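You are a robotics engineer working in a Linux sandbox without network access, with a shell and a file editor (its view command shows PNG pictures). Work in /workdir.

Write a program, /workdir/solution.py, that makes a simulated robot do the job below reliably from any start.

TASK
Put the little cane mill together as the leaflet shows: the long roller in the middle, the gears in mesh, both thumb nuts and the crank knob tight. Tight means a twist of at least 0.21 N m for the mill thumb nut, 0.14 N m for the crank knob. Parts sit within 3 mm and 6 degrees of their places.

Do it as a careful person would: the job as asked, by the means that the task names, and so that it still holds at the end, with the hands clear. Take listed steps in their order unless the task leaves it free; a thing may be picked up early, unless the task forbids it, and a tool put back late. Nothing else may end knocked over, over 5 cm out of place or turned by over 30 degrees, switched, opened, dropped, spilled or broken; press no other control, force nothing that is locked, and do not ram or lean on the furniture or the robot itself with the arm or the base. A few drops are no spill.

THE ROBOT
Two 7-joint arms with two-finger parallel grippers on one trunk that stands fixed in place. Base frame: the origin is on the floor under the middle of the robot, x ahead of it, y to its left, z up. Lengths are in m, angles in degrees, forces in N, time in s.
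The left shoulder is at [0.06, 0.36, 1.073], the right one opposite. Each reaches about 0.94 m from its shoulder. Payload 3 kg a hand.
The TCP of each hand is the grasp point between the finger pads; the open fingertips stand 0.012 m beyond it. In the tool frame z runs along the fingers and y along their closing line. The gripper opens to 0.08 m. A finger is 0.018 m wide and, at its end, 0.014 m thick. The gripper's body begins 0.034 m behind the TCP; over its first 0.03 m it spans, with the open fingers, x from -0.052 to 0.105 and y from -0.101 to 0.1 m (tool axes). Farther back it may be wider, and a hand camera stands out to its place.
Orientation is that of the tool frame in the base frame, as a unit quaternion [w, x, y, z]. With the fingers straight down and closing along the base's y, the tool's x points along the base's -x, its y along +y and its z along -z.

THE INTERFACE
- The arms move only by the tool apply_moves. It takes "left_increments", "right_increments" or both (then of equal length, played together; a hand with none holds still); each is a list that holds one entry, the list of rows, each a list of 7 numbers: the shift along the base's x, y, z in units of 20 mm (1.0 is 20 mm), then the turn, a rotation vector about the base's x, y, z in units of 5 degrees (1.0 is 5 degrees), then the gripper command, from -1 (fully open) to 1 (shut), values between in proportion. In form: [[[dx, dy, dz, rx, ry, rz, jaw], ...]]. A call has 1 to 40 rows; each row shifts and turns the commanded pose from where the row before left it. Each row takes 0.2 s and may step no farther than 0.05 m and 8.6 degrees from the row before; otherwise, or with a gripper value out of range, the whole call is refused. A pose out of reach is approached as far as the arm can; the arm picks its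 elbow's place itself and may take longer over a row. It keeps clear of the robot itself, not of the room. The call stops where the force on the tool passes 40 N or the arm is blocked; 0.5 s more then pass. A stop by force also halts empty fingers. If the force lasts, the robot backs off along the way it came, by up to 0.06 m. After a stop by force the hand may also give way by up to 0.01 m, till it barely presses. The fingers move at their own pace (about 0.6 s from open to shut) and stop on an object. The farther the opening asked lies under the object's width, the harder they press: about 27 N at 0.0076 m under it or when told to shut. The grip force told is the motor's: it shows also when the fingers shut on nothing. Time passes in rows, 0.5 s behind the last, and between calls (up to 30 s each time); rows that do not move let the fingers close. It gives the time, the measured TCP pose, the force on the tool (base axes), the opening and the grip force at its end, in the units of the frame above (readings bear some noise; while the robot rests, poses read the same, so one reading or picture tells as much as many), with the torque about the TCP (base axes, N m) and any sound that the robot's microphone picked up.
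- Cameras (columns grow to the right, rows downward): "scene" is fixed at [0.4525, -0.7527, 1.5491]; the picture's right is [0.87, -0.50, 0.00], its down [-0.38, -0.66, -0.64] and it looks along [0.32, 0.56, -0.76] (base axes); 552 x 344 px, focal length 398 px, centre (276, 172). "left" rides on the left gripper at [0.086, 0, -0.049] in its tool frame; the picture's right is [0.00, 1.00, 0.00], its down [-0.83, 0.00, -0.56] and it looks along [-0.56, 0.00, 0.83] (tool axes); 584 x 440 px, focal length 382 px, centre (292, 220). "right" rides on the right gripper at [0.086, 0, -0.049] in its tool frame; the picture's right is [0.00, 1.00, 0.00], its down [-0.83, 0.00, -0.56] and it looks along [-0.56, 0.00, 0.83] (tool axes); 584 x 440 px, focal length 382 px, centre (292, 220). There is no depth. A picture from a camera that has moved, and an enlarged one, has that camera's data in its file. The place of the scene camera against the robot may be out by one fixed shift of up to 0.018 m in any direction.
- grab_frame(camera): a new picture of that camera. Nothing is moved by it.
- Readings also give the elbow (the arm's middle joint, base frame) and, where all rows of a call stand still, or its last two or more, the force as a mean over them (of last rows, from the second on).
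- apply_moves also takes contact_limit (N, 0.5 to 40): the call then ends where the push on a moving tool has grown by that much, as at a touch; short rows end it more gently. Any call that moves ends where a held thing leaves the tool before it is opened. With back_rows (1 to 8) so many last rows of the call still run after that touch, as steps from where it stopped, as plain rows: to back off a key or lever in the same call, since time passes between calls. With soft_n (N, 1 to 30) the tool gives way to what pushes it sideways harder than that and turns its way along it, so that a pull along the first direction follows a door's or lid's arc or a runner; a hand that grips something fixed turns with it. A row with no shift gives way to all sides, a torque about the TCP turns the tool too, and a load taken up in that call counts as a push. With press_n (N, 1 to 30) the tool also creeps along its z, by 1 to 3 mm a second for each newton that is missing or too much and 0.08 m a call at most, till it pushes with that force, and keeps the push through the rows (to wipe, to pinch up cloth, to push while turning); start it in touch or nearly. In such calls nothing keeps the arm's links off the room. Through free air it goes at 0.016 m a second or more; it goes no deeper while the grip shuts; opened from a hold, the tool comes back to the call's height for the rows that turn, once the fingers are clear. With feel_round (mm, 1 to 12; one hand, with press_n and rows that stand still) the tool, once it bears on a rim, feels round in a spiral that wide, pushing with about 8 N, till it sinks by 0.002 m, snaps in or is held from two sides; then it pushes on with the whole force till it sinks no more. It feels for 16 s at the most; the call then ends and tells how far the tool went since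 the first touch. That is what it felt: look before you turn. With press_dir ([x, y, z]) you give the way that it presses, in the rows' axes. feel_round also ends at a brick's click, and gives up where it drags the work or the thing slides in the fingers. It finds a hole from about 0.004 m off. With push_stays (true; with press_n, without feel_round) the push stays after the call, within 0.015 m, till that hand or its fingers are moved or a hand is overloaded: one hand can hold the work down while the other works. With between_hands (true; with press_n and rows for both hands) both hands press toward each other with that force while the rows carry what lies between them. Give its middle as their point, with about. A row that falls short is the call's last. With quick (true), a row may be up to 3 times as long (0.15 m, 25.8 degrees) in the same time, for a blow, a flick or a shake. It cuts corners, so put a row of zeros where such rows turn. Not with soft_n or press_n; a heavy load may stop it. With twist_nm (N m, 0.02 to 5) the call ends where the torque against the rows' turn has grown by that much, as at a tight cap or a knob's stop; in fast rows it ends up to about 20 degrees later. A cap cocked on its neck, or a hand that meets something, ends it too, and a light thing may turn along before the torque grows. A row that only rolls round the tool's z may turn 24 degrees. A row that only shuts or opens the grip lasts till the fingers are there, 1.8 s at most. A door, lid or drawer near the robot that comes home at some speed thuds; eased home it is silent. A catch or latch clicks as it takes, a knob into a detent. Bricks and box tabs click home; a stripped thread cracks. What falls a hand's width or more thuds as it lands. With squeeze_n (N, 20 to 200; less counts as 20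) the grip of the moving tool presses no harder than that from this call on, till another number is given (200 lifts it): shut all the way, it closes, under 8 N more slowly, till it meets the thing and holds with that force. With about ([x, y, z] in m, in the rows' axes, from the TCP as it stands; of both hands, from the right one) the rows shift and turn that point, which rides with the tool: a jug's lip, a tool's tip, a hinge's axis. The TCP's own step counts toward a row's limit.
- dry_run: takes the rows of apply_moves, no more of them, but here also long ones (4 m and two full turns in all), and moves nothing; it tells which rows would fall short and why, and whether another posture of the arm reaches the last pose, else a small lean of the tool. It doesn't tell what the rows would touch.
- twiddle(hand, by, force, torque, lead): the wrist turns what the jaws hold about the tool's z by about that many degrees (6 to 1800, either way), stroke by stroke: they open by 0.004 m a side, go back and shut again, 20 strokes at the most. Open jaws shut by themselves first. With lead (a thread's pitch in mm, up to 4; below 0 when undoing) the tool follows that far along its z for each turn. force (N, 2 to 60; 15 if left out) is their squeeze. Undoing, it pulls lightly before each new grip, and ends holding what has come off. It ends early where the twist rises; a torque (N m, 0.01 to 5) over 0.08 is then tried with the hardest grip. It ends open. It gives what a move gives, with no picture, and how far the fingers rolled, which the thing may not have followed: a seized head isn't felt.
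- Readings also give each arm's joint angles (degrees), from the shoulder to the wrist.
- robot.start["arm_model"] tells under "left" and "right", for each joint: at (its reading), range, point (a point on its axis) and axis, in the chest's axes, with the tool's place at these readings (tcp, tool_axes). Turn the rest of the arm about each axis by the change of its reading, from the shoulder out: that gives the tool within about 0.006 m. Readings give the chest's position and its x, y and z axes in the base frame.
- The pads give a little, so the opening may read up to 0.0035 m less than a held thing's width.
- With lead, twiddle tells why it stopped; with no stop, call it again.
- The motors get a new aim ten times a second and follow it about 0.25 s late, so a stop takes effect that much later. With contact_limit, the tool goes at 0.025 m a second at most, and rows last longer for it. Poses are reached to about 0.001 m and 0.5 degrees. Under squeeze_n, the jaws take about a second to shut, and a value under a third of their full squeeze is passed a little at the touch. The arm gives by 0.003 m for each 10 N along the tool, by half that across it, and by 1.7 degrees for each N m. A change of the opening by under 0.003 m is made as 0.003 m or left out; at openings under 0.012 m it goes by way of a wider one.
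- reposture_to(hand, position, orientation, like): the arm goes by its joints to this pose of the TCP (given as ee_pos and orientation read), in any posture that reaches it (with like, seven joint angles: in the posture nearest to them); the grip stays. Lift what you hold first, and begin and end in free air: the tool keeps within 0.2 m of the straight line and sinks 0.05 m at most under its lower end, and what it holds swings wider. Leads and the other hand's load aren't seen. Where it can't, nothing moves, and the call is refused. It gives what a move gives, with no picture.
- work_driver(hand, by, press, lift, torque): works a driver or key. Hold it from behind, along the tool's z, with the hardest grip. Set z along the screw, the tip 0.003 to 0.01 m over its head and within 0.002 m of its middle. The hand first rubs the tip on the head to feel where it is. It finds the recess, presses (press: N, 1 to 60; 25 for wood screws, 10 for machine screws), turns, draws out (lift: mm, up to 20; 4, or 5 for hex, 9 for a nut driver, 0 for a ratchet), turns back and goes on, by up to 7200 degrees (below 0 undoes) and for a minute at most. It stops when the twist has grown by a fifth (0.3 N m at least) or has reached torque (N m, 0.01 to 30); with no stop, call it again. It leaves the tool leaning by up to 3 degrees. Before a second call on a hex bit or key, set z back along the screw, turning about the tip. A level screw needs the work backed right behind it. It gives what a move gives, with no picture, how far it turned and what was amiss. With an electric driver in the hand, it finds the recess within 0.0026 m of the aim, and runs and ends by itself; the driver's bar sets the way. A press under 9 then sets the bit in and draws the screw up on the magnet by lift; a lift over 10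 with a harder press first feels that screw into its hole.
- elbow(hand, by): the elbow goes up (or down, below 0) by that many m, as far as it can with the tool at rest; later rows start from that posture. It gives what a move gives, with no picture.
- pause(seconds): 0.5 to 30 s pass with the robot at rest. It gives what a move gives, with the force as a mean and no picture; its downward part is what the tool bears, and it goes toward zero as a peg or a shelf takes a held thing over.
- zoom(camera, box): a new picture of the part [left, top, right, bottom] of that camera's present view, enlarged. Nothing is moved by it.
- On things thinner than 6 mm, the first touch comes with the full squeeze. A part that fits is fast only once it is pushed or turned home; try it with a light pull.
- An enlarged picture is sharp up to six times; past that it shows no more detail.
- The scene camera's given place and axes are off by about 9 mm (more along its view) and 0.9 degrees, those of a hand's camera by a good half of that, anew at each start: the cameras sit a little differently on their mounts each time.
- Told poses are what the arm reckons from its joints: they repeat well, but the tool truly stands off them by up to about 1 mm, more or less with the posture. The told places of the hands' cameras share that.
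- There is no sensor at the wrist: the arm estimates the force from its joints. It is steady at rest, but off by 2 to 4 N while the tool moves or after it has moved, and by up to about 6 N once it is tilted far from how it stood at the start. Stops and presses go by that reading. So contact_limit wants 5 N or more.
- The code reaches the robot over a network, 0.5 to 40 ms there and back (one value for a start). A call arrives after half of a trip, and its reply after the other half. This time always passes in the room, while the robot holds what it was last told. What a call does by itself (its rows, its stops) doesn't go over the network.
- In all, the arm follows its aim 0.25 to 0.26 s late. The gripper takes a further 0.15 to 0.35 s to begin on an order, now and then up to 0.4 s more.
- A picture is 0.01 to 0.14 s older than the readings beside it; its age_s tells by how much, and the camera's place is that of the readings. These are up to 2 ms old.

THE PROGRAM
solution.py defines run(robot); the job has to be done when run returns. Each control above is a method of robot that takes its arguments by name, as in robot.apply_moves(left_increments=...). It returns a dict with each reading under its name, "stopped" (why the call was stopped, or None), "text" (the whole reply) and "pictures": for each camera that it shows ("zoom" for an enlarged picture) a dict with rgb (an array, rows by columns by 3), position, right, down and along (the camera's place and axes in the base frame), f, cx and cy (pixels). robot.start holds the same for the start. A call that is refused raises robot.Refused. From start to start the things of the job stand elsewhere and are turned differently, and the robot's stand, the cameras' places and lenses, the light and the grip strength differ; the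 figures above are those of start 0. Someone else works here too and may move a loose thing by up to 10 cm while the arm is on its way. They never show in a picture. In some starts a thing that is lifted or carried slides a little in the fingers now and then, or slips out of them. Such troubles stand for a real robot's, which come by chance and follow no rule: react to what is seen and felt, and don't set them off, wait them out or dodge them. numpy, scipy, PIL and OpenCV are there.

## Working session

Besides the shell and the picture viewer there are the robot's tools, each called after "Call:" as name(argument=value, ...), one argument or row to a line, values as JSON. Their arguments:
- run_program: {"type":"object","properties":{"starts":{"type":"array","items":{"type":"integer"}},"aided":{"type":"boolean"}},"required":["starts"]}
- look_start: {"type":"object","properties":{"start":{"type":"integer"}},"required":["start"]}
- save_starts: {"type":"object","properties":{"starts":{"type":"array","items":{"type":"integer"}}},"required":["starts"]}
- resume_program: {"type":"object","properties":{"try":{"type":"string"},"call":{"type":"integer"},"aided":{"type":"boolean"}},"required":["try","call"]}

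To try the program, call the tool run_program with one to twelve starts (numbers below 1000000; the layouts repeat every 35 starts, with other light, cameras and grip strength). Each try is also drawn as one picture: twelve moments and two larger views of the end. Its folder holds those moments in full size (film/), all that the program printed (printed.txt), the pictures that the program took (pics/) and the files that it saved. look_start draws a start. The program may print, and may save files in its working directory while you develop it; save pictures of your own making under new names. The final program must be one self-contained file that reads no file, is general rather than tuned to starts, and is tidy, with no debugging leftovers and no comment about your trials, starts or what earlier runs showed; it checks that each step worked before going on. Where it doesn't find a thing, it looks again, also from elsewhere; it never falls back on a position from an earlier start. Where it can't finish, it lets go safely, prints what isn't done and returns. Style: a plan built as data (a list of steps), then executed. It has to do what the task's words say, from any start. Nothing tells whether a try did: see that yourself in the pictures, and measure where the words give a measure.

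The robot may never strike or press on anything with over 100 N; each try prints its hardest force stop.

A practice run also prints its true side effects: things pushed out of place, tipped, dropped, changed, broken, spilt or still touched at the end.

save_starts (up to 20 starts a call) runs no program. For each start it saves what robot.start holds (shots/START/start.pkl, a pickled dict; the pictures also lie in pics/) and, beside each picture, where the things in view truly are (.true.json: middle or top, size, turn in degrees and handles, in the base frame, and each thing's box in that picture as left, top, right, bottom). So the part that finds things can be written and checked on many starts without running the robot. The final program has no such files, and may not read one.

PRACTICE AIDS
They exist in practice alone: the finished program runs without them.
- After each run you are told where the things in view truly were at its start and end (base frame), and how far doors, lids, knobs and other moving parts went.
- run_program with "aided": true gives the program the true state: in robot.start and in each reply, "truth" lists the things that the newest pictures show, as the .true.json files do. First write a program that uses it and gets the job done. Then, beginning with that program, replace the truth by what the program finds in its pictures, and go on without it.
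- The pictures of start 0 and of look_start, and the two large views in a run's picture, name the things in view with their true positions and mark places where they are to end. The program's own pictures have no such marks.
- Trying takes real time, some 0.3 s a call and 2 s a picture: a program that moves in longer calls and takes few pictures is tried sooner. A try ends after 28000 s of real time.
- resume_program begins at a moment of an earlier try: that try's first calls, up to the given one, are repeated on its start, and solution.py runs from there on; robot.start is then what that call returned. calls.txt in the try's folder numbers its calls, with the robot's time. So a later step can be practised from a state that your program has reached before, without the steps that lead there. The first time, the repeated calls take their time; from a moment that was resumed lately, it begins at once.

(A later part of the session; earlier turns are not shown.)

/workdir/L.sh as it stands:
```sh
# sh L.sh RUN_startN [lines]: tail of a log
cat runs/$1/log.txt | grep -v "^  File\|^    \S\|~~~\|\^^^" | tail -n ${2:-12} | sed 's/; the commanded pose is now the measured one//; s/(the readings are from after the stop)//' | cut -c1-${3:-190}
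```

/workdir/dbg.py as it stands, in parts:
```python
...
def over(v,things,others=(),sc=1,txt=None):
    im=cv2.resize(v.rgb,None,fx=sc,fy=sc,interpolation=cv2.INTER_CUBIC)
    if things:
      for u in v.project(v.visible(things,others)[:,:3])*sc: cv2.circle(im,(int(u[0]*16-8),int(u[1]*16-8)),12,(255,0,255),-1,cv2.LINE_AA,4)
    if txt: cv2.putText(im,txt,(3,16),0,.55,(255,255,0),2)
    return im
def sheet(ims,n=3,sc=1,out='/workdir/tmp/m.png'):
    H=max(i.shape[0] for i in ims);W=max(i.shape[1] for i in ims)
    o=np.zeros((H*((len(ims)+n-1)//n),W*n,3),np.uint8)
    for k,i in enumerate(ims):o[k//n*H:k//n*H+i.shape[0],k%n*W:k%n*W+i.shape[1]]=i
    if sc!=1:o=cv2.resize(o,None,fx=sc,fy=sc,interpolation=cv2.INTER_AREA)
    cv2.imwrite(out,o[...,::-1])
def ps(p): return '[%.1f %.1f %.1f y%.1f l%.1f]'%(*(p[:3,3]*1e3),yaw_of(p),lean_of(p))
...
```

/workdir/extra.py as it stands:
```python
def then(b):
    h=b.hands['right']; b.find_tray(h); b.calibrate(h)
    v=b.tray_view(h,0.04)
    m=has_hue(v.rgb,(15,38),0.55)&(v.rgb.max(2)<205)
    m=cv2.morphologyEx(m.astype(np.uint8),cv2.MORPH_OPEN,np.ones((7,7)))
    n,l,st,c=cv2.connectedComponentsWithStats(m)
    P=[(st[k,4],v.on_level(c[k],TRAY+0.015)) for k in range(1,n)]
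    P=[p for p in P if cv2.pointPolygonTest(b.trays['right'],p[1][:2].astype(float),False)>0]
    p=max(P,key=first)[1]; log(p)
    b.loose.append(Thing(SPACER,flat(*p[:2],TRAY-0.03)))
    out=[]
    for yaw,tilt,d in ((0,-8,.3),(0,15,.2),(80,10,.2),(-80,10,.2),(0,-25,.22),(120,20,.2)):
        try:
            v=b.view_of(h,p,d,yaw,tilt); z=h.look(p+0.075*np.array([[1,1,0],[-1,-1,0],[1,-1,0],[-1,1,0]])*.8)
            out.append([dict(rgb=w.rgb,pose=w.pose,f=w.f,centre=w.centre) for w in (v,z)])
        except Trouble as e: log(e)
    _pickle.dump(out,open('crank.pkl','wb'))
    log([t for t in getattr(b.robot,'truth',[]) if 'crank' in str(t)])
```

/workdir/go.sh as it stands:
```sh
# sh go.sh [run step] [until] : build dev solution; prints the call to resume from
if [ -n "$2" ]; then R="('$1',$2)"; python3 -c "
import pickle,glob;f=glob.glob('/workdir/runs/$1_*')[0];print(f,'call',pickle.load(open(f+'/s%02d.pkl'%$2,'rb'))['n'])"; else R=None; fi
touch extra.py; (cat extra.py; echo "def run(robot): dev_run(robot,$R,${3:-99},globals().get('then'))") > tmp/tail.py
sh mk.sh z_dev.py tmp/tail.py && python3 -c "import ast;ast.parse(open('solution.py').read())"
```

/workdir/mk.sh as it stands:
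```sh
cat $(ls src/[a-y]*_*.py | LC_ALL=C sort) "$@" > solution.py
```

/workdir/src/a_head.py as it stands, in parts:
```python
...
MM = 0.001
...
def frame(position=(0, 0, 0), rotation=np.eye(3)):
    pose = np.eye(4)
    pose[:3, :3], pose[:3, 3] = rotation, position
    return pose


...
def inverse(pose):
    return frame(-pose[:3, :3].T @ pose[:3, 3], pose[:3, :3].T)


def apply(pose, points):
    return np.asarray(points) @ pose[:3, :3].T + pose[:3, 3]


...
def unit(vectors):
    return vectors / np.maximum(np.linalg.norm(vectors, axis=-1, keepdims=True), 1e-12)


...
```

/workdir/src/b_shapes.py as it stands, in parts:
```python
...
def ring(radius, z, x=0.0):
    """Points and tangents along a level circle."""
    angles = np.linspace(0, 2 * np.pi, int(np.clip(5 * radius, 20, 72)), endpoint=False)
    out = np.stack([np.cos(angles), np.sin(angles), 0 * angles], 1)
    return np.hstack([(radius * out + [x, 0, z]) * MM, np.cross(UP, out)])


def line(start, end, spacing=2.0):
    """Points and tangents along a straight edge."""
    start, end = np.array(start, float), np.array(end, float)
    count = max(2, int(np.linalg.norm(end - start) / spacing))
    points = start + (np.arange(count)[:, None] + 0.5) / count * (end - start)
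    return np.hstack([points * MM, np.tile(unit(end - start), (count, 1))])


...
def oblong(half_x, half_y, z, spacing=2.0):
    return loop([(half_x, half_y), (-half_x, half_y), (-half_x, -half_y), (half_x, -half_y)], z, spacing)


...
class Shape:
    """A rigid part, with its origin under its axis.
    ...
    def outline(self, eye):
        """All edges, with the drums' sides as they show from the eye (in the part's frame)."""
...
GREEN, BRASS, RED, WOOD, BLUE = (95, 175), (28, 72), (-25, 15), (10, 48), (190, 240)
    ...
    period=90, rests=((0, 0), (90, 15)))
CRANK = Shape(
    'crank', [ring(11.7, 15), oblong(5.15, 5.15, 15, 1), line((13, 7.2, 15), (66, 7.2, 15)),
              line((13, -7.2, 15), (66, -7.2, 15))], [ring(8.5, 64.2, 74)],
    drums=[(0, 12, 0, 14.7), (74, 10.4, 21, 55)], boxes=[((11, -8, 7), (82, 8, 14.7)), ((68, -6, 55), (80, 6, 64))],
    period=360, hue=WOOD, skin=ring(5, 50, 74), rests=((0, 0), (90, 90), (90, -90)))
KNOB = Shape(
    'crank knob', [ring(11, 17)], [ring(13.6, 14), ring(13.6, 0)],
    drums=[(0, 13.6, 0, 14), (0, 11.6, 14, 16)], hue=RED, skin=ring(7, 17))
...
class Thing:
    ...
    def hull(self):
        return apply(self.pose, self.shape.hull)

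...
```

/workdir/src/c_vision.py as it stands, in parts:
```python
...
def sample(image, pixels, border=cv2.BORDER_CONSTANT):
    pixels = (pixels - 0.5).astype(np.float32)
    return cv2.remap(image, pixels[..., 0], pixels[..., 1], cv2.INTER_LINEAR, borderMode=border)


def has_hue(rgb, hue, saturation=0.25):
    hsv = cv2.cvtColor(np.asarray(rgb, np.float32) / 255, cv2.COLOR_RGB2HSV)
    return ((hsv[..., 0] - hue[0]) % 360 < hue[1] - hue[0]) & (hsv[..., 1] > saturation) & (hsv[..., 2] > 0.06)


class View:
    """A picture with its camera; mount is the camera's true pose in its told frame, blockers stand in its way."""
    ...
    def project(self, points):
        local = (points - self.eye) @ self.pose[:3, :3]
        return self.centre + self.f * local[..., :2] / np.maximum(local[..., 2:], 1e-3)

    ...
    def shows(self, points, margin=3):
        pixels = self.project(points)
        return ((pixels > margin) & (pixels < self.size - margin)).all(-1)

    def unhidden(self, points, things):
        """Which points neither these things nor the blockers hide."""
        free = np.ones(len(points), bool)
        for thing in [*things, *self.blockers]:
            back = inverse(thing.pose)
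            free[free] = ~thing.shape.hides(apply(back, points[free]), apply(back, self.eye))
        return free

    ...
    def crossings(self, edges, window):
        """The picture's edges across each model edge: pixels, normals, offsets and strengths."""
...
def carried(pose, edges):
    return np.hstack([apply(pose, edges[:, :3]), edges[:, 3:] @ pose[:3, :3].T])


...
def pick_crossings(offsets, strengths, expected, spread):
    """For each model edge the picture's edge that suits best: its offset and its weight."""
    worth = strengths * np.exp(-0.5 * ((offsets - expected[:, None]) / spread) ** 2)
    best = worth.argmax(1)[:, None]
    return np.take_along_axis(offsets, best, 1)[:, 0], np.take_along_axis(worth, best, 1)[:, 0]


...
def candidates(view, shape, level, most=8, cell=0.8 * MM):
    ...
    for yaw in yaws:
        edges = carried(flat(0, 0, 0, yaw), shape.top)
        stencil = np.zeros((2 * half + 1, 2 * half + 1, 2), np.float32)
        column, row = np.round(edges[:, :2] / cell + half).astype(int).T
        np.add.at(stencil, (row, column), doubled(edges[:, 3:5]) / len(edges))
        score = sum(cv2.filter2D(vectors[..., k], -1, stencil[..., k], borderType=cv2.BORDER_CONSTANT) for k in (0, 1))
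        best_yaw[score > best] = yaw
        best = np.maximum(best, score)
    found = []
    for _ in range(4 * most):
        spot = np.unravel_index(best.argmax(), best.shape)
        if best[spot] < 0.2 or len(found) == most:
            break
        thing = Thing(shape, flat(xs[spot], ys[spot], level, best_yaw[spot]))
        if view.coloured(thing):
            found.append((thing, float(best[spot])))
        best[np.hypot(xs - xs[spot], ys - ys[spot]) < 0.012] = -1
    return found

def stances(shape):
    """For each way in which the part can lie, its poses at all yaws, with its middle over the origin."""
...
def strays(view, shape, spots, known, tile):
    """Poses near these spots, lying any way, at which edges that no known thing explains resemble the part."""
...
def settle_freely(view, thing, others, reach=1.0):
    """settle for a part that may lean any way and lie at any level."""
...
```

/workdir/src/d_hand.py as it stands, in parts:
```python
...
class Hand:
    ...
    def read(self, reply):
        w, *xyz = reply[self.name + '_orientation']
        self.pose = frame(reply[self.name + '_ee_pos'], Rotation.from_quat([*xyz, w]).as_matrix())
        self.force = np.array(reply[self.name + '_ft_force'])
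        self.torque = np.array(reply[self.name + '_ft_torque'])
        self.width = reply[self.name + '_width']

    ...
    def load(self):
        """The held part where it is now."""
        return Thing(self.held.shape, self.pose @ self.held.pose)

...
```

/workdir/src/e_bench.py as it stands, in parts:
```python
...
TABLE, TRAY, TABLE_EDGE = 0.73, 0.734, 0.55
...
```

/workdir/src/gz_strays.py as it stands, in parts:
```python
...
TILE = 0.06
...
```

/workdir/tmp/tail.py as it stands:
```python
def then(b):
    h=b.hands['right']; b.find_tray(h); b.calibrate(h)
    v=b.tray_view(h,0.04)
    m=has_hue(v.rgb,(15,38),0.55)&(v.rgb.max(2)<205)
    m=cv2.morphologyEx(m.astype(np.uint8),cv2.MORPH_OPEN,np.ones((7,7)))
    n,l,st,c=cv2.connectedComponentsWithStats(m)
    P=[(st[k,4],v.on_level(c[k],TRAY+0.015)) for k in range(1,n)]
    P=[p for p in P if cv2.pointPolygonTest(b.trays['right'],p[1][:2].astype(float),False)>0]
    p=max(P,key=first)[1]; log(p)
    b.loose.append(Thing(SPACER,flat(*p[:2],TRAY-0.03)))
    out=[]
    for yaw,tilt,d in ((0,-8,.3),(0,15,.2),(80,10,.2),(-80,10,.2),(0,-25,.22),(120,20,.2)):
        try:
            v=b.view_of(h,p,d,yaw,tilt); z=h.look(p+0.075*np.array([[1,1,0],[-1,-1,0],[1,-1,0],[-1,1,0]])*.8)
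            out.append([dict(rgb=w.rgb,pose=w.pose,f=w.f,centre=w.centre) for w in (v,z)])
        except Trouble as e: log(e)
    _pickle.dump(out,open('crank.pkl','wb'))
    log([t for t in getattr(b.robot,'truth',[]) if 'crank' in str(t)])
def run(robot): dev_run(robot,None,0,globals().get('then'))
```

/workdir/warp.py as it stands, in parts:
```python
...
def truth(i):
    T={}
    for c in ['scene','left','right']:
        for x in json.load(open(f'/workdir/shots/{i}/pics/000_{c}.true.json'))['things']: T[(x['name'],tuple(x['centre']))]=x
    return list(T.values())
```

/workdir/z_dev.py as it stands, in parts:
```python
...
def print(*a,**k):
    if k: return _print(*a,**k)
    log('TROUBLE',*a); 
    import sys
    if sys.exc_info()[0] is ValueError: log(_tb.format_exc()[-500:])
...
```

Call:
run_program(
  starts=[2,11,4],
  aided=true,
)

```text
start 2: the program ran to its end; ended at 69 s after 56 calls; force stops 1, the hardest at 40 N; side effects: none; picture: runs/030_start2/film.png
truly, at the start (base frame, m): cane mill base middle [0.799, -0.103, 0.799], turned -172.0 degrees; mill bush middle [0.778, 0.279, 0.743], turned -91.0 degrees; mill bush middle [0.718, 0.279, 0.743], turned -91.0 degrees; short mill roller middle [0.858, 0.278, 0.797], turned -91.0 degrees; mill gear middle [0.648, 0.28, 0.741], turned -91.0 degrees; mill bush middle [0.775, 0.164, 0.743], turned 145.0 degrees; mill bush middle [0.722, 0.168, 0.743], turned -36.0 degrees; long mill roller middle [0.856, 0.108, 0.81], turned -91.0 degrees; mill gear middle [0.647, 0.195, 0.741], turned -91.0 degrees; mill bush middle [0.791, 0.115, 0.743], turned -101.0 degrees; mill bush middle [0.716, 0.109, 0.743], turned -91.0 degrees; short mill roller middle [0.857,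 0.193, 0.797], turned -91.0 degrees; mill gear middle [0.646, 0.11, 0.741], turned -91.0 degrees; mill spacer middle [0.89, -0.395, 0.78], turned -73.0 degrees; mill spacer middle [0.907, -0.452, 0.78], turned -73.0 degrees; mill top plate middle [0.755, -0.389, 0.747], turned -73.0 degrees
truly, at the end (base frame, m): cane mill base middle [0.804, -0.098, 0.799], turned -173.0 degrees; mill bush middle [0.778, 0.279, 0.743], turned -91.0 degrees; mill bush middle [0.718, 0.279, 0.743], turned -91.0 degrees; short mill roller middle [0.858, 0.278, 0.797], turned -91.0 degrees; mill gear middle [0.648, 0.28, 0.741], turned -91.0 degrees; mill bush middle [0.775, 0.164, 0.743], turned 145.0 degrees; mill bush middle [0.722, 0.168, 0.743], turned -36.0 degrees; long mill roller middle [0.856, 0.108, 0.81], turned -91.0 degrees; mill gear middle [0.647, 0.195, 0.741], turned -91.0 degrees; mill bush middle [0.791, 0.115, 0.743], turned -101.0 degrees; mill bush middle [0.716, 0.109, 0.743], turned -91.0 degrees; short mill roller middle [0.857, 0.193, 0.797], turned -91.0 degrees; mill gear middle [0.646, 0.11, 0.741], turned -91.0 degrees; mill spacer middle [0.89, -0.395, 0.78], turned -73.0 degrees; mill spacer middle [0.907, -0.452, 0.78], turned -73.0 degrees; mill top plate middle [0.755, -0.389, 0.747], turned -73.0 degrees

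start 11: the program ran to its end; ended at 66 s after 56 calls; force stops 0; side effects: none; picture: runs/030_start11/film.png
truly, at the start (base frame, m): cane mill base middle [0.777, -0.022, 0.799], turned 26.0 degrees; mill bush middle [0.763, 0.34, 0.743], turned -87.0 degrees; mill bush middle [0.703, 0.337, 0.743], turned -87.0 degrees; short mill roller middle [0.843, 0.345, 0.797], turned -87.0 degrees; mill gear middle [0.633, 0.333, 0.741], turned -87.0 degrees; mill bush middle [0.762, 0.218, 0.743], turned -106.0 degrees; mill bush middle [0.795, 0.265, 0.743], turned -3.0 degrees; long mill roller middle [0.852, 0.175, 0.81], turned -87.0 degrees; mill gear middle [0.638, 0.248, 0.741], turned -87.0 degrees; mill bush middle [0.773, 0.17, 0.743], turned -87.0 degrees; mill bush middle [0.713, 0.167, 0.743], turned -87.0 degrees; short mill roller middle [0.848, 0.26, 0.797], turned -87.0 degrees; mill gear middle [0.643, 0.163, 0.741], turned -87.0 degrees; mill spacer middle [0.873, -0.373, 0.78], turned -94.0 degrees; mill spacer middle [0.868, -0.433, 0.78], turned -94.0 degrees; mill top plate middle [0.749, -0.318, 0.747], turned -94.0 degrees
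truly, at the end (base frame, m): cane mill base middle [0.777, -0.022, 0.799], turned 26.0 degrees; mill bush middle [0.763, 0.34, 0.743], turned -87.0 degrees; mill bush middle [0.703, 0.337, 0.743], turned -87.0 degrees; short mill roller middle [0.843, 0.345, 0.797], turned -87.0 degrees; mill gear middle [0.633, 0.333, 0.741], turned -87.0 degrees; mill bush middle [0.762, 0.218, 0.743], turned -106.0 degrees; mill bush middle [0.795, 0.265, 0.743], turned -3.0 degrees; long mill roller middle [0.852, 0.175, 0.81], turned -87.0 degrees; mill gear middle [0.638, 0.248, 0.741], turned -87.0 degrees; mill bush middle [0.773, 0.17, 0.743], turned -87.0 degrees; mill bush middle [0.713, 0.167, 0.743], turned -87.0 degrees; short mill roller middle [0.848, 0.26, 0.797], turned -87.0 degrees; mill gear middle [0.643, 0.163, 0.741], turned -87.0 degrees; mill spacer middle [0.873, -0.373, 0.78], turned -94.0 degrees; mill spacer middle [0.868, -0.433, 0.78], turned -94.0 degrees; mill top plate middle [0.749, -0.318, 0.747], turned -94.0 degrees

start 4: the program ran to its end; ended at 66 s after 55 calls; force stops 0; side effects: none; picture: runs/030_start4/film.png
truly, at the start (base frame, m): cane mill base middle [0.8, -0.034, 0.799], turned 152.0 degrees; mill bush middle [0.769, 0.336, 0.743], turned -88.0 degrees; mill bush middle [0.709, 0.334, 0.743], turned -88.0 degrees; short mill roller middle [0.849, 0.339, 0.797], turned -88.0 degrees; mill gear middle [0.639, 0.332, 0.741], turned -88.0 degrees; mill bush middle [0.768, 0.23, 0.743], turned 49.0 degrees; mill bush middle [0.718, 0.287, 0.743], turned -178.0 degrees; long mill roller middle [0.855, 0.169, 0.81], turned -88.0 degrees; mill gear middle [0.642, 0.247, 0.741], turned -88.0 degrees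; mill bush middle [0.775, 0.166, 0.743], turned -88.0 degrees; mill bush middle [0.715, 0.164, 0.743], turned -88.0 degrees; short mill roller middle [0.852, 0.254, 0.797], turned -88.0 degrees; mill gear middle [0.645, 0.162, 0.741], turned -88.0 degrees; mill spacer middle [0.859, -0.362, 0.78], turned -92.0 degrees; mill spacer middle [0.856, -0.422, 0.78], turned -92.0 degrees; mill top plate middle [0.734, -0.312, 0.747], turned -92.0 degrees
truly, at the end (base frame, m): cane mill base middle [0.8, -0.034, 0.799], turned 152.0 degrees; mill bush middle [0.769, 0.336, 0.743], turned -88.0 degrees; mill bush middle [0.709, 0.334, 0.743], turned -88.0 degrees; short mill roller middle [0.849, 0.339, 0.797], turned -88.0 degrees; mill gear middle [0.639, 0.332, 0.741], turned -88.0 degrees; mill bush middle [0.768, 0.23, 0.743], turned 49.0 degrees; mill bush middle [0.718, 0.287, 0.743], turned -178.0 degrees; long mill roller middle [0.855, 0.169, 0.81], turned -88.0 degrees; mill gear middle [0.642, 0.247, 0.741], turned -88.0 degrees; mill bush middle [0.775, 0.166, 0.743], turned -88.0 degrees; mill bush middle [0.715, 0.164, 0.743], turned -88.0 degrees; short mill roller middle [0.852, 0.254, 0.797], turned -88.0 degrees; mill gear middle [0.645, 0.162, 0.741], turned -88.0 degrees; mill spacer middle [0.859, -0.362, 0.78], turned -92.0 degrees; mill spacer middle [0.856, -0.422, 0.78], turned -92.0 degrees; mill top plate middle [0.734, -0.312, 0.747], turned -92.0 degrees
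```

```bash
cd /workdir && : > extra.py; for s in 2 11 4; do sh L.sh 030_start$s 4 420; done; cat > t.py <<'EOF'
from dbg import *
ims=[]
for s in (2,11,4):
    o=pickle.load(open(f'runs/030_start{s}/crank.pkl','rb'))
    ims+=[x[1]['rgb'] for x in o[:4]]; print(len(o))
sheet(ims,4,0.72)
EOF
python3 t.py
```

```text
  51   61.5    ! apply_moves {} stopped in row 20 (right hand): the force on the tool passed its limit at 4 
  51   61.5 the right hand did not get where it was sent
  56   68.9 the right hand did not get where it was sent
  56   68.9 []
  28   38.4    mount [ 0.8  3.2 -3.5] [-0.07  0.08 -0.18] err 0.32 z -0.8
  31   41.9 [ 0.78180127 -0.3088523   0.749     ]
  56   66.3 the right hand did not get where it was sent
  56   66.3 []
  26   36.9    mount [-1.3 -2.  -6.9] [ 0.04 -0.28 -0.05] err 0.32 z -0.3
  30   41.3 [ 0.8041719  -0.38504093  0.749     ]
  55   66.5 the right hand did not get where it was sent
  55   66.5 []
4
5
5
```

View /workdir/tmp/m.png

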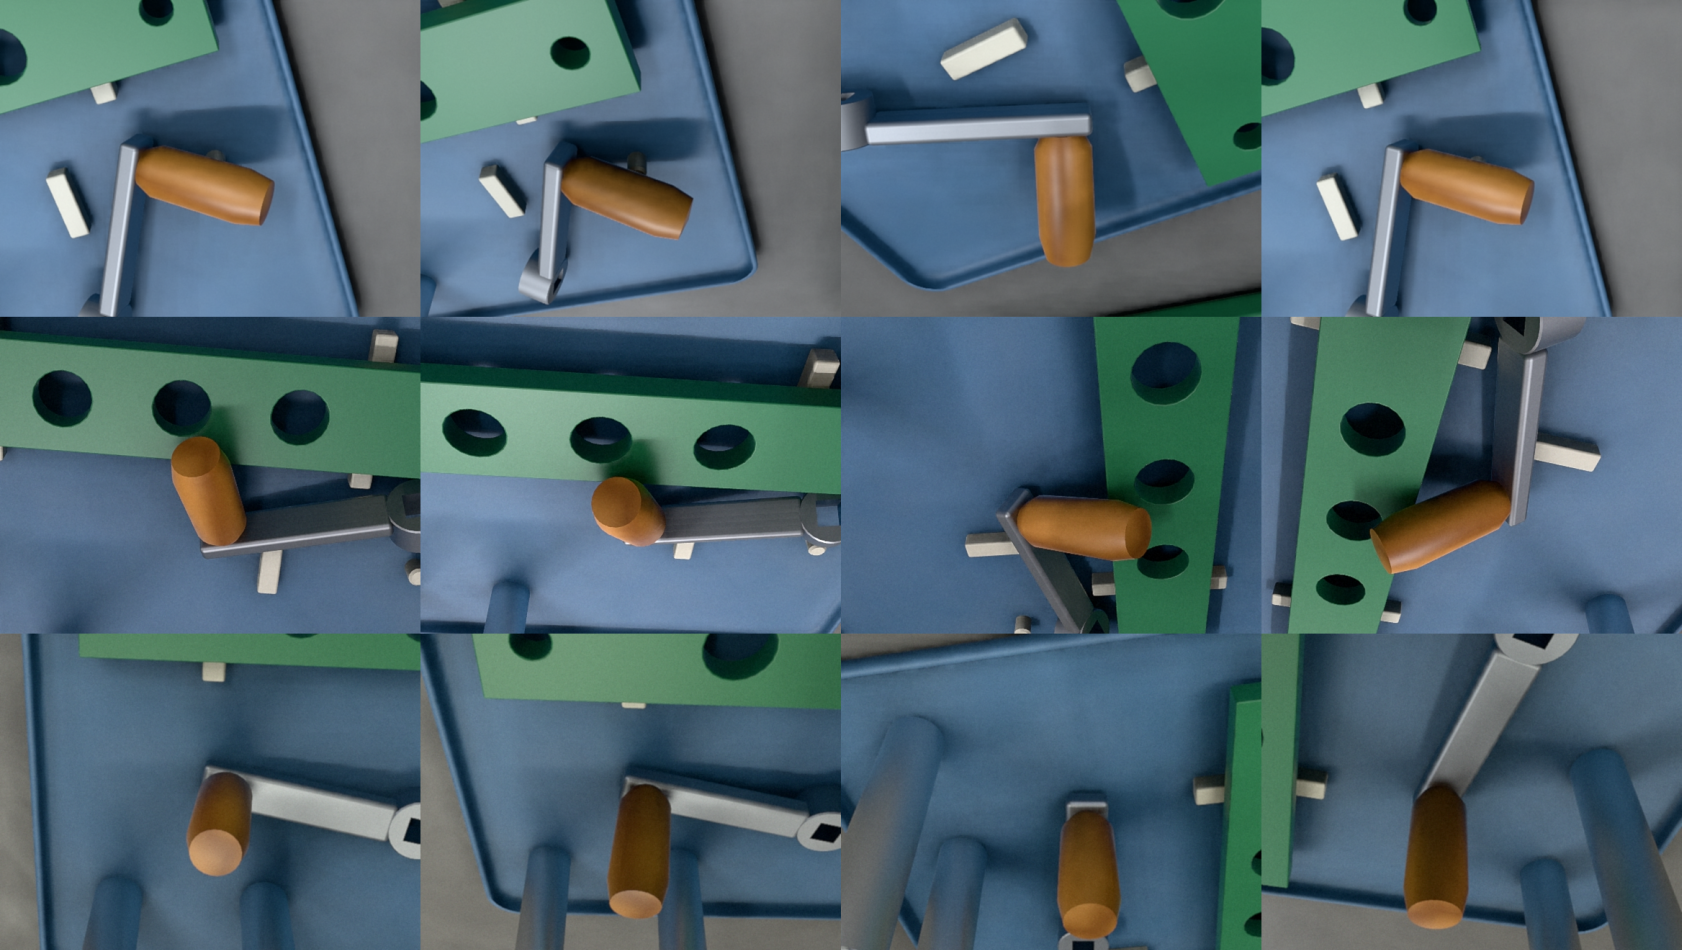

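```bash
cd /workdir && cat > crk.py <<'EOF'
from dbg import *
def V(d):
    p=d['pose']; return View(dict(rgb=d['rgb'],right=p[:3,0],down=p[:3,1],along=p[:3,2],position=p[:3,3],f=d['f'],cx=d['centre'][0],cy=d['centre'][1]))
VS={s:[[V(d) for d in x] for x in pickle.load(open(f'runs/030_start{s}/crank.pkl','rb'))] for s in (2,11,4)}
def crank(q):
    hr,z0,z1,ay,ax,R,h0,h1,rt,ht,hx,rb=q
    return Shape('crank',[ring(hr-.3,15),oblong(5.15,5.15,15,1),*[line((13,s*(ay-.5),z1),(66,s*(ay-.5),z1)) for s in(-1,1)]],
      [ring(rt,ht,hx),ring(hr-.3,0),oblong(5.15,5.15,0,1),*[line((13,s*(ay-.5),z0),(80,s*(ay-.5),z0)) for s in(-1,1)],
       *[line((ax,-7,z),(ax,7,z)) for z in(z0,z1)]],
      drums=[(0,hr,0,14.7),(hx,R,h0,h1),(hx,rb,z1+1,z1+3),(hx,rt,ht-3,ht-.3)],boxes=[((11,-ay,z0),(ax,ay,z1-.3)),((68,-6,15),(80,6,64))],period=360,hue=WOOD,skin=ring(5,50,74))
def multi(views,q,pose,free,spreads=(8,5,3,2,1.5)):
    q=np.array(q,float)
    for sp in spreads:
        sh=crank(q); data=[]
        for v in views:
            eye=apply(inverse(pose),v.eye); E=sh.outline(eye); e=carried(pose,E); ok=v.shows(e[:,:3])&v.unhidden(e[:,:3],[Thing(sh,pose)])
            px,n,off,st=v.crossings(e[ok],3*sp); o,w=pick_crossings(off,st,np.zeros(ok.sum()),sp)
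            data.append((v,eye,len(E),ok,px+o[:,None]*n,n*np.sqrt(w)[:,None]))
        def res(x):
            p=pose@frame(x[:3]*MM,Rotation.from_rotvec(x[3:6]*.02).as_matrix()); qq=q.copy(); qq[free]+=x[6:]; s=crank(qq); r=[x[6:]*.5]
            for v,eye,N,ok,px,n in data:
                E=s.outline(eye)
                if len(E)!=N: E=E[np.round(np.linspace(0,len(E)-1,N)).astype(int)]
                r.append(((v.project(apply(p,E[ok,:3]))-px)*n).sum(1)/sp)
            return np.concatenate(r)
        x=least_squares(res,np.zeros(6+len(free)),loss='soft_l1',diff_step=None,max_nfev=8).x
        pose=pose@frame(x[:3]*MM,Rotation.from_rotvec(x[3:6]*.02).as_matrix()); q[free]+=x[6:]
    return q,pose
def tri(views,px):
    A=0;b=0
    for v,p in zip(views,px):
        d=unit(v.pose[:3,:3]@np.r_[(np.array(p)-v.centre)/v.f,1]); M=np.eye(3)-np.outer(d,d); A=A+M;b=b+M@v.eye
    return np.linalg.solve(A,b)
if __name__=='__main__':
    k=1/.72
    def P(c,r,x,y): return ((x-c*420.5)*k,(y-r*317)*k)
    Z={s:[x[1] for x in VS[s]] for s in VS}
    # handle top, handle foot (arm top face), hub-side arm end
    pts={2:[([0,1,3],[(266,202),(684,217),(1527,200)]),([0,1,2],[(140,168),(565,175),(1063,137)]),([1,2],[(548,277),(866,124)])],
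         11:[([0,1,2],[(196,457),(617,502),(1138,533)]),([0,2,3],[(226,530),(1020,515),(1500,500)]),([0,3],[(388,510),(1525,352)])],
         4:[([0,1,2],[(215,852),(636,905),(1089,920)]),([0,1,3],[(229,790),(648,797),(1441,800)]),([0,1,3],[(395,822),(803,824),(1517,660)])]}
    q0=[12,7,15,8,82,10.5,26,52,8.5,64.2,74,8]; ims=[]; out={}
    for r,s in enumerate((2,11,4)):
        T=[tri([Z[s][i] for i in I],[P(i,r,*p) for i,p in zip(I,pp)]) for I,pp in pts[s]]
        z=unit(T[0]-T[1]); x=T[1]-T[2]; x=unit(x-z*(x@z)); R=np.column_stack([x,np.cross(z,x),z]); pose=frame(T[0]-R@np.array([.074,0,.0642]),R)
        views=Z[s]+[x[0] for x in VS[s][1:]]
        q,pose=multi(views,q0,pose,[]); q,pose=multi(views,q,pose,[0,1,2,3,4,5,8,9,10,11],(3,2,1.5,1.2))
        print(s,ps(pose),q,'low',Thing(crank(q),pose).hull[:,2].min(), pose[2,:3]); out[s]=pose
        ims+=[over(v,[Thing(crank(q),pose)]) for v in Z[s][:3]]
    pickle.dump(out,open('tmp/crankposes.pkl','wb'))
    sheet(ims,3,.85)
EOF
python3 crk.py
```

```text
2 [858.1 -326.8 745.4 y170.4 l69.8] [11.92  7.72 14.48  8.41 82.31 10.22 26.   52.    8.6  64.12 73.5   8.07] low 0.7331482523307565 [-0.09  0.93  0.35]
11 [799.7 -227.5 743.4 y-78.5 l60.8] [12.    8.01 14.78  7.76 83.53 10.24 26.   52.    8.48 64.01 74.24  8.53] low 0.7329572402311026 [-0.08  0.87  0.49]
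4 [815.7 -304.5 734.3 y-100.9 l5.5] [11.93  6.41 14.99  7.28 82.52 10.21 26.   52.    8.5  64.44 74.09  8.85] low 0.7326653853005701 [-0.1 -0.   1. ]
```

View /workdir/tmp/m.png

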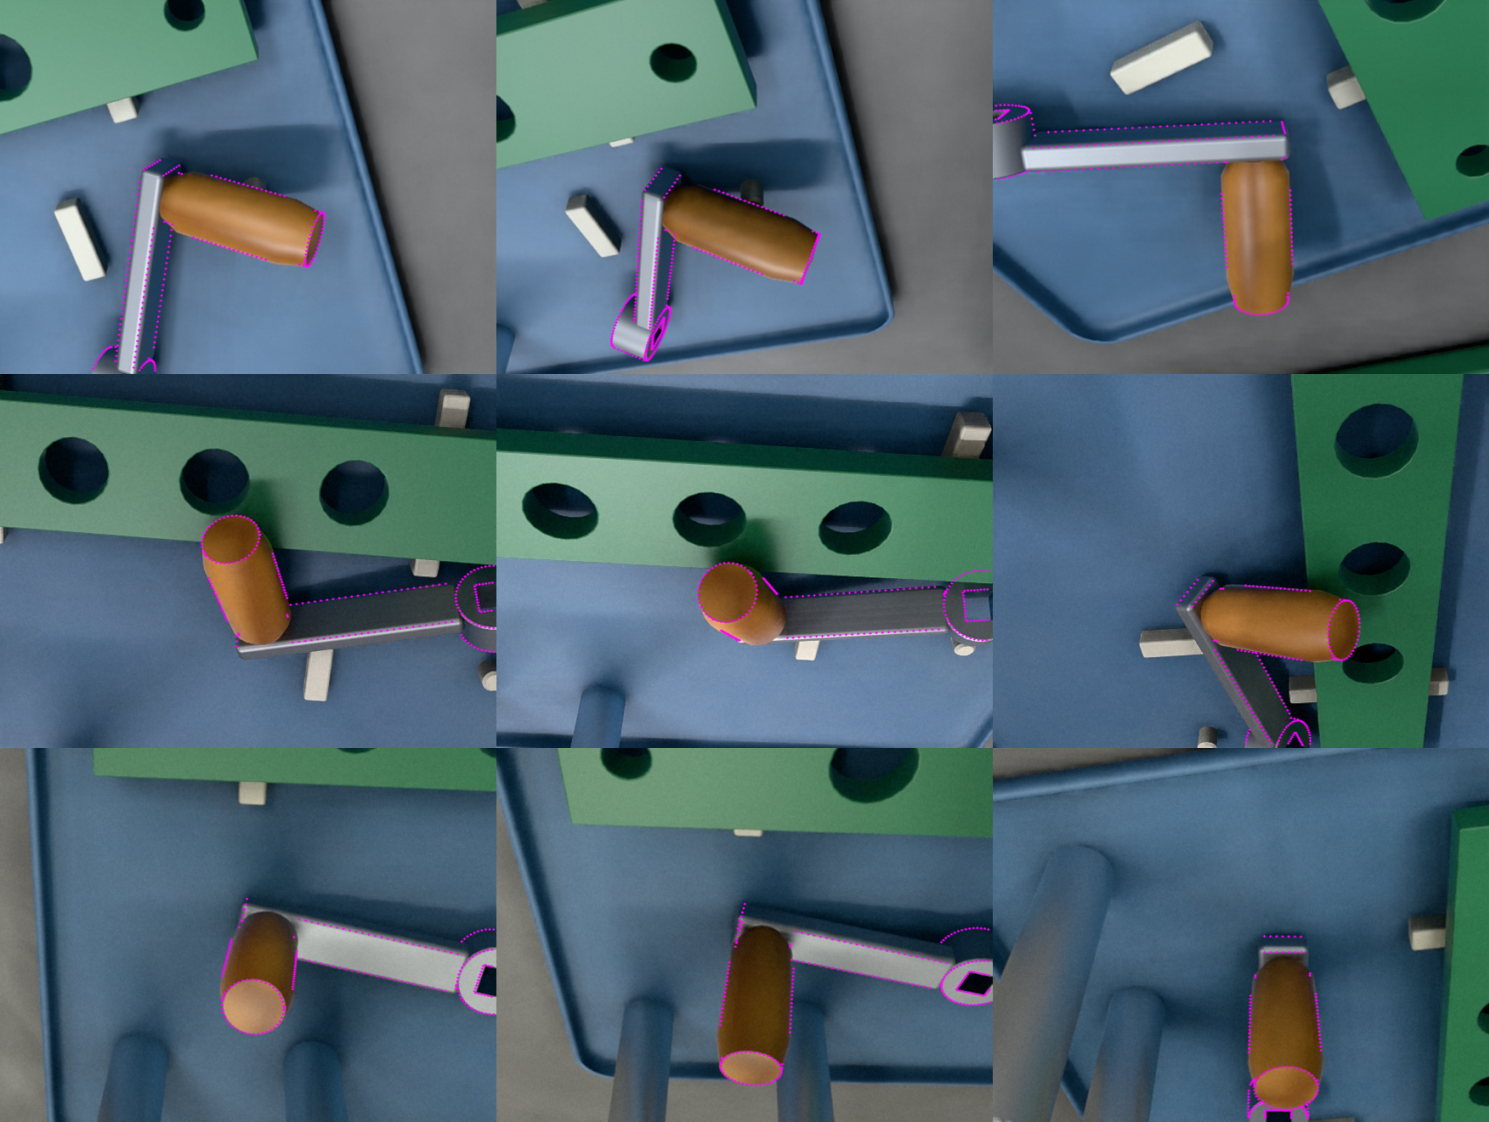

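```bash
cd /workdir && python3 - <<'EOF'
def sub(p,a,b):
    s=open(p).read(); assert s.count(a)==1,(p,a,s.count(a)); open(p,'w').write(s.replace(a,b))
s=open('src/b_shapes.py').read()
i=s.index("CRANK = Shape("); j=s.index("KNOB = Shape(")
s=s[:i]+'''CRANK = Shape(
    'crank', [ring(11.7, 15), oblong(5.15, 5.15, 15, 1), *[line((13, y, 15), (66, y, 15)) for y in (-7.3, 7.3)]],
    [ring(8.5, 64.2, 74), ring(11.7, 0), oblong(5.15, 5.15, 0, 1), *[line((13, y, 7.3), (80, y, 7.3), 3) for y in (-7.9, 7.9)]],
    drums=[(0, 12, 0.3, 14.7), (74, 10.25, 25, 53)], boxes=[((11, -8, 7.3), (82.5, 8, 14.7)), ((68, -6, 15), (80, 6, 64))],
    period=360, hue=WOOD, skin=np.vstack([ring(4, z, 74) for z in (30, 50)]),
    rests=((0, 0), *itertools.product((55, 75, 95), (90, -90))))
'''+s[j:]
open('src/b_shapes.py','w').write(s)
sub('src/c_vision.py',"""    found = []
    for poses, spot in itertools.product(list(stances(shape)), spots):
""","""    if shape.hue:
        tinted = cv2.erode(has_hue(view.rgb, shape.hue, 0.15).astype(np.uint8), np.ones((5, 5)))
        reach = 1 + 2 * np.linalg.norm(shape.skin[:, :3] - shape.middle, axis=1).min() / tile
        spots = [spot for spot in spots if sample(tinted, view.project(spot + reach * shifts)[None]).any()]
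    found = []
    for poses, spot in itertools.product(list(stances(shape)), spots):
""")
EOF
cat > t.py <<'EOF'
from crk import *
ims=[]; truth=pickle.load(open('tmp/crankposes.pkl','rb'))
for s in (2,11,4):
    v,z=VS[s][0]
    floor = np.array(list(itertools.product(np.arange(TABLE_EDGE, 1.05, TILE), np.arange(-0.85, 0.8, TILE), [TRAY + 0.004])))
    near = floor[v.shows(floor, -15) & (np.linalg.norm(floor - v.eye, axis=1) < 0.5)]
    t0=time.time(); seeds=strays(v,CRANK,near,[],TILE)[:8]; print(s,len(near),len(seeds),'%.0f'%(time.time()-t0),'truth',ps(truth[s]))
    res=[]
    for k in seeds:
        t,sh=settle_freely(v,k,[],0.7); t2,sh2=settle_freely(z,t,[]); print('  ',ps(k.pose),ps(t.pose),'%.2f'%sh,ps(t2.pose),'%.2f'%sh2); res.append((sh,t))
EOF
python3 t.py
```

```text
2 56 8 18 truth [858.1 -326.8 745.4 y170.4 l69.8]
   [853.5 -330.2 752.8 y169.2 l95.0] [862.5 -332.0 735.7 y169.7 l89.9] 0.74 [860.8 -332.1 733.6 y170.2 l91.8] 0.62
   [849.6 -325.3 749.4 y169.2 l75.0] [861.6 -327.2 740.9 y169.8 l70.0] 0.70 [856.0 -326.1 748.7 y171.5 l70.4] 0.57
   [847.8 -214.5 752.8 y-166.6 l95.0] [857.6 -214.8 733.0 y-167.1 l88.2] 0.36 [846.9 -214.3 747.8 y-164.7 l91.4] 0.46
   [708.5 -258.6 752.8 y-170.8 l95.0] [708.1 -258.5 732.9 y-171.6 l88.9] 0.43 [708.1 -258.5 732.9 y-171.6 l88.9] 0.00
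   [842.1 -203.8 749.4 y-158.3 l75.0] [836.8 -208.0 752.2 y-161.6 l81.5] 0.57 [828.1 -210.6 753.7 y-163.3 l80.3] 0.38
   [728.5 -377.0 752.8 y110.0 l95.0] [728.9 -375.1 757.9 y109.6 l99.3] 0.45 [728.9 -375.1 757.9 y109.6 l99.3] 0.00
   [854.5 -322.7 747.6 y169.2 l55.0] [852.8 -321.8 747.9 y169.1 l50.7] 0.46 [852.6 -318.9 743.3 y170.2 l39.9] 0.44
   [850.8 -322.3 747.6 y173.3 l55.0] [849.8 -322.7 752.9 y173.6 l63.5] 0.55 [855.8 -326.2 748.9 y171.4 l70.1] 0.58
11 56 7 18 truth [799.7 -227.5 743.4 y-78.5 l60.8]
   [798.0 -228.8 749.4 y-74.2 l75.0] [799.3 -227.5 743.3 y-77.8 l61.7] 0.87 [799.7 -227.6 743.9 y-78.4 l61.1] 0.79
   [794.5 -229.3 747.6 y-78.3 l55.0] [799.4 -227.5 743.3 y-77.8 l61.7] 0.87 [799.9 -227.6 744.0 y-78.6 l60.9] 0.78
   [720.0 -235.0 749.4 y-91.6 l75.0] [725.2 -234.6 734.7 y-98.0 l73.8] 0.74 [727.1 -235.7 728.2 y-97.4 l73.6] 0.63
   [733.5 -244.2 752.8 y-103.3 l95.0] [732.8 -243.4 759.4 y-103.4 l101.0] 0.48 [738.9 -238.7 740.5 y-97.8 l106.3] 0.72
   [752.1 -385.0 747.6 y102.5 l55.0] [757.3 -383.0 736.0 y105.6 l51.9] 0.39 [759.7 -382.9 728.4 y108.0 l61.9] 0.36
   [814.8 -374.4 747.6 y97.5 l55.0] [828.6 -374.3 728.0 y101.0 l57.8] 0.35 [828.9 -374.2 726.0 y101.0 l57.3] 0.29
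   [721.1 -375.4 749.4 y75.9 l75.0] [722.9 -381.0 757.8 y87.0 l73.8] 0.44 [720.1 -380.2 757.9 y90.0 l74.3] 0.32
4 57 5 15 truth [815.7 -304.5 734.3 y-100.9 l5.5]
   [813.3 -306.6 737.7 y-101.6 l0.0] [816.7 -303.4 732.1 y-100.5 l6.2] 0.88 [814.9 -304.2 735.1 y-101.5 l5.6] 0.73
   [801.8 -301.1 752.8 y-104.1 l95.0] [816.7 -299.8 728.1 y-107.9 l88.3] 0.47 [816.1 -301.1 725.3 y-106.9 l84.7] 0.37
   [713.0 -240.8 752.8 y-95.0 l95.0] [712.9 -246.4 763.9 y-96.3 l99.5] 0.51 [712.9 -246.4 763.9 y-96.3 l99.5] 0.00
   [816.9 -306.3 747.6 y-90.8 l55.0] [824.1 -301.8 732.9 y-89.9 l50.6] 0.52 [822.8 -302.8 734.4 y-92.9 l46.5] 0.31
   [833.1 -458.3 747.6 y85.0 l55.0] [837.0 -456.4 742.2 y88.7 l49.6] 0.32 [833.6 -454.8 744.4 y89.5 l49.5] 0.28
```

```bash
cd /workdir && sh go.sh "" "" 99
```

```text
(no output)
```

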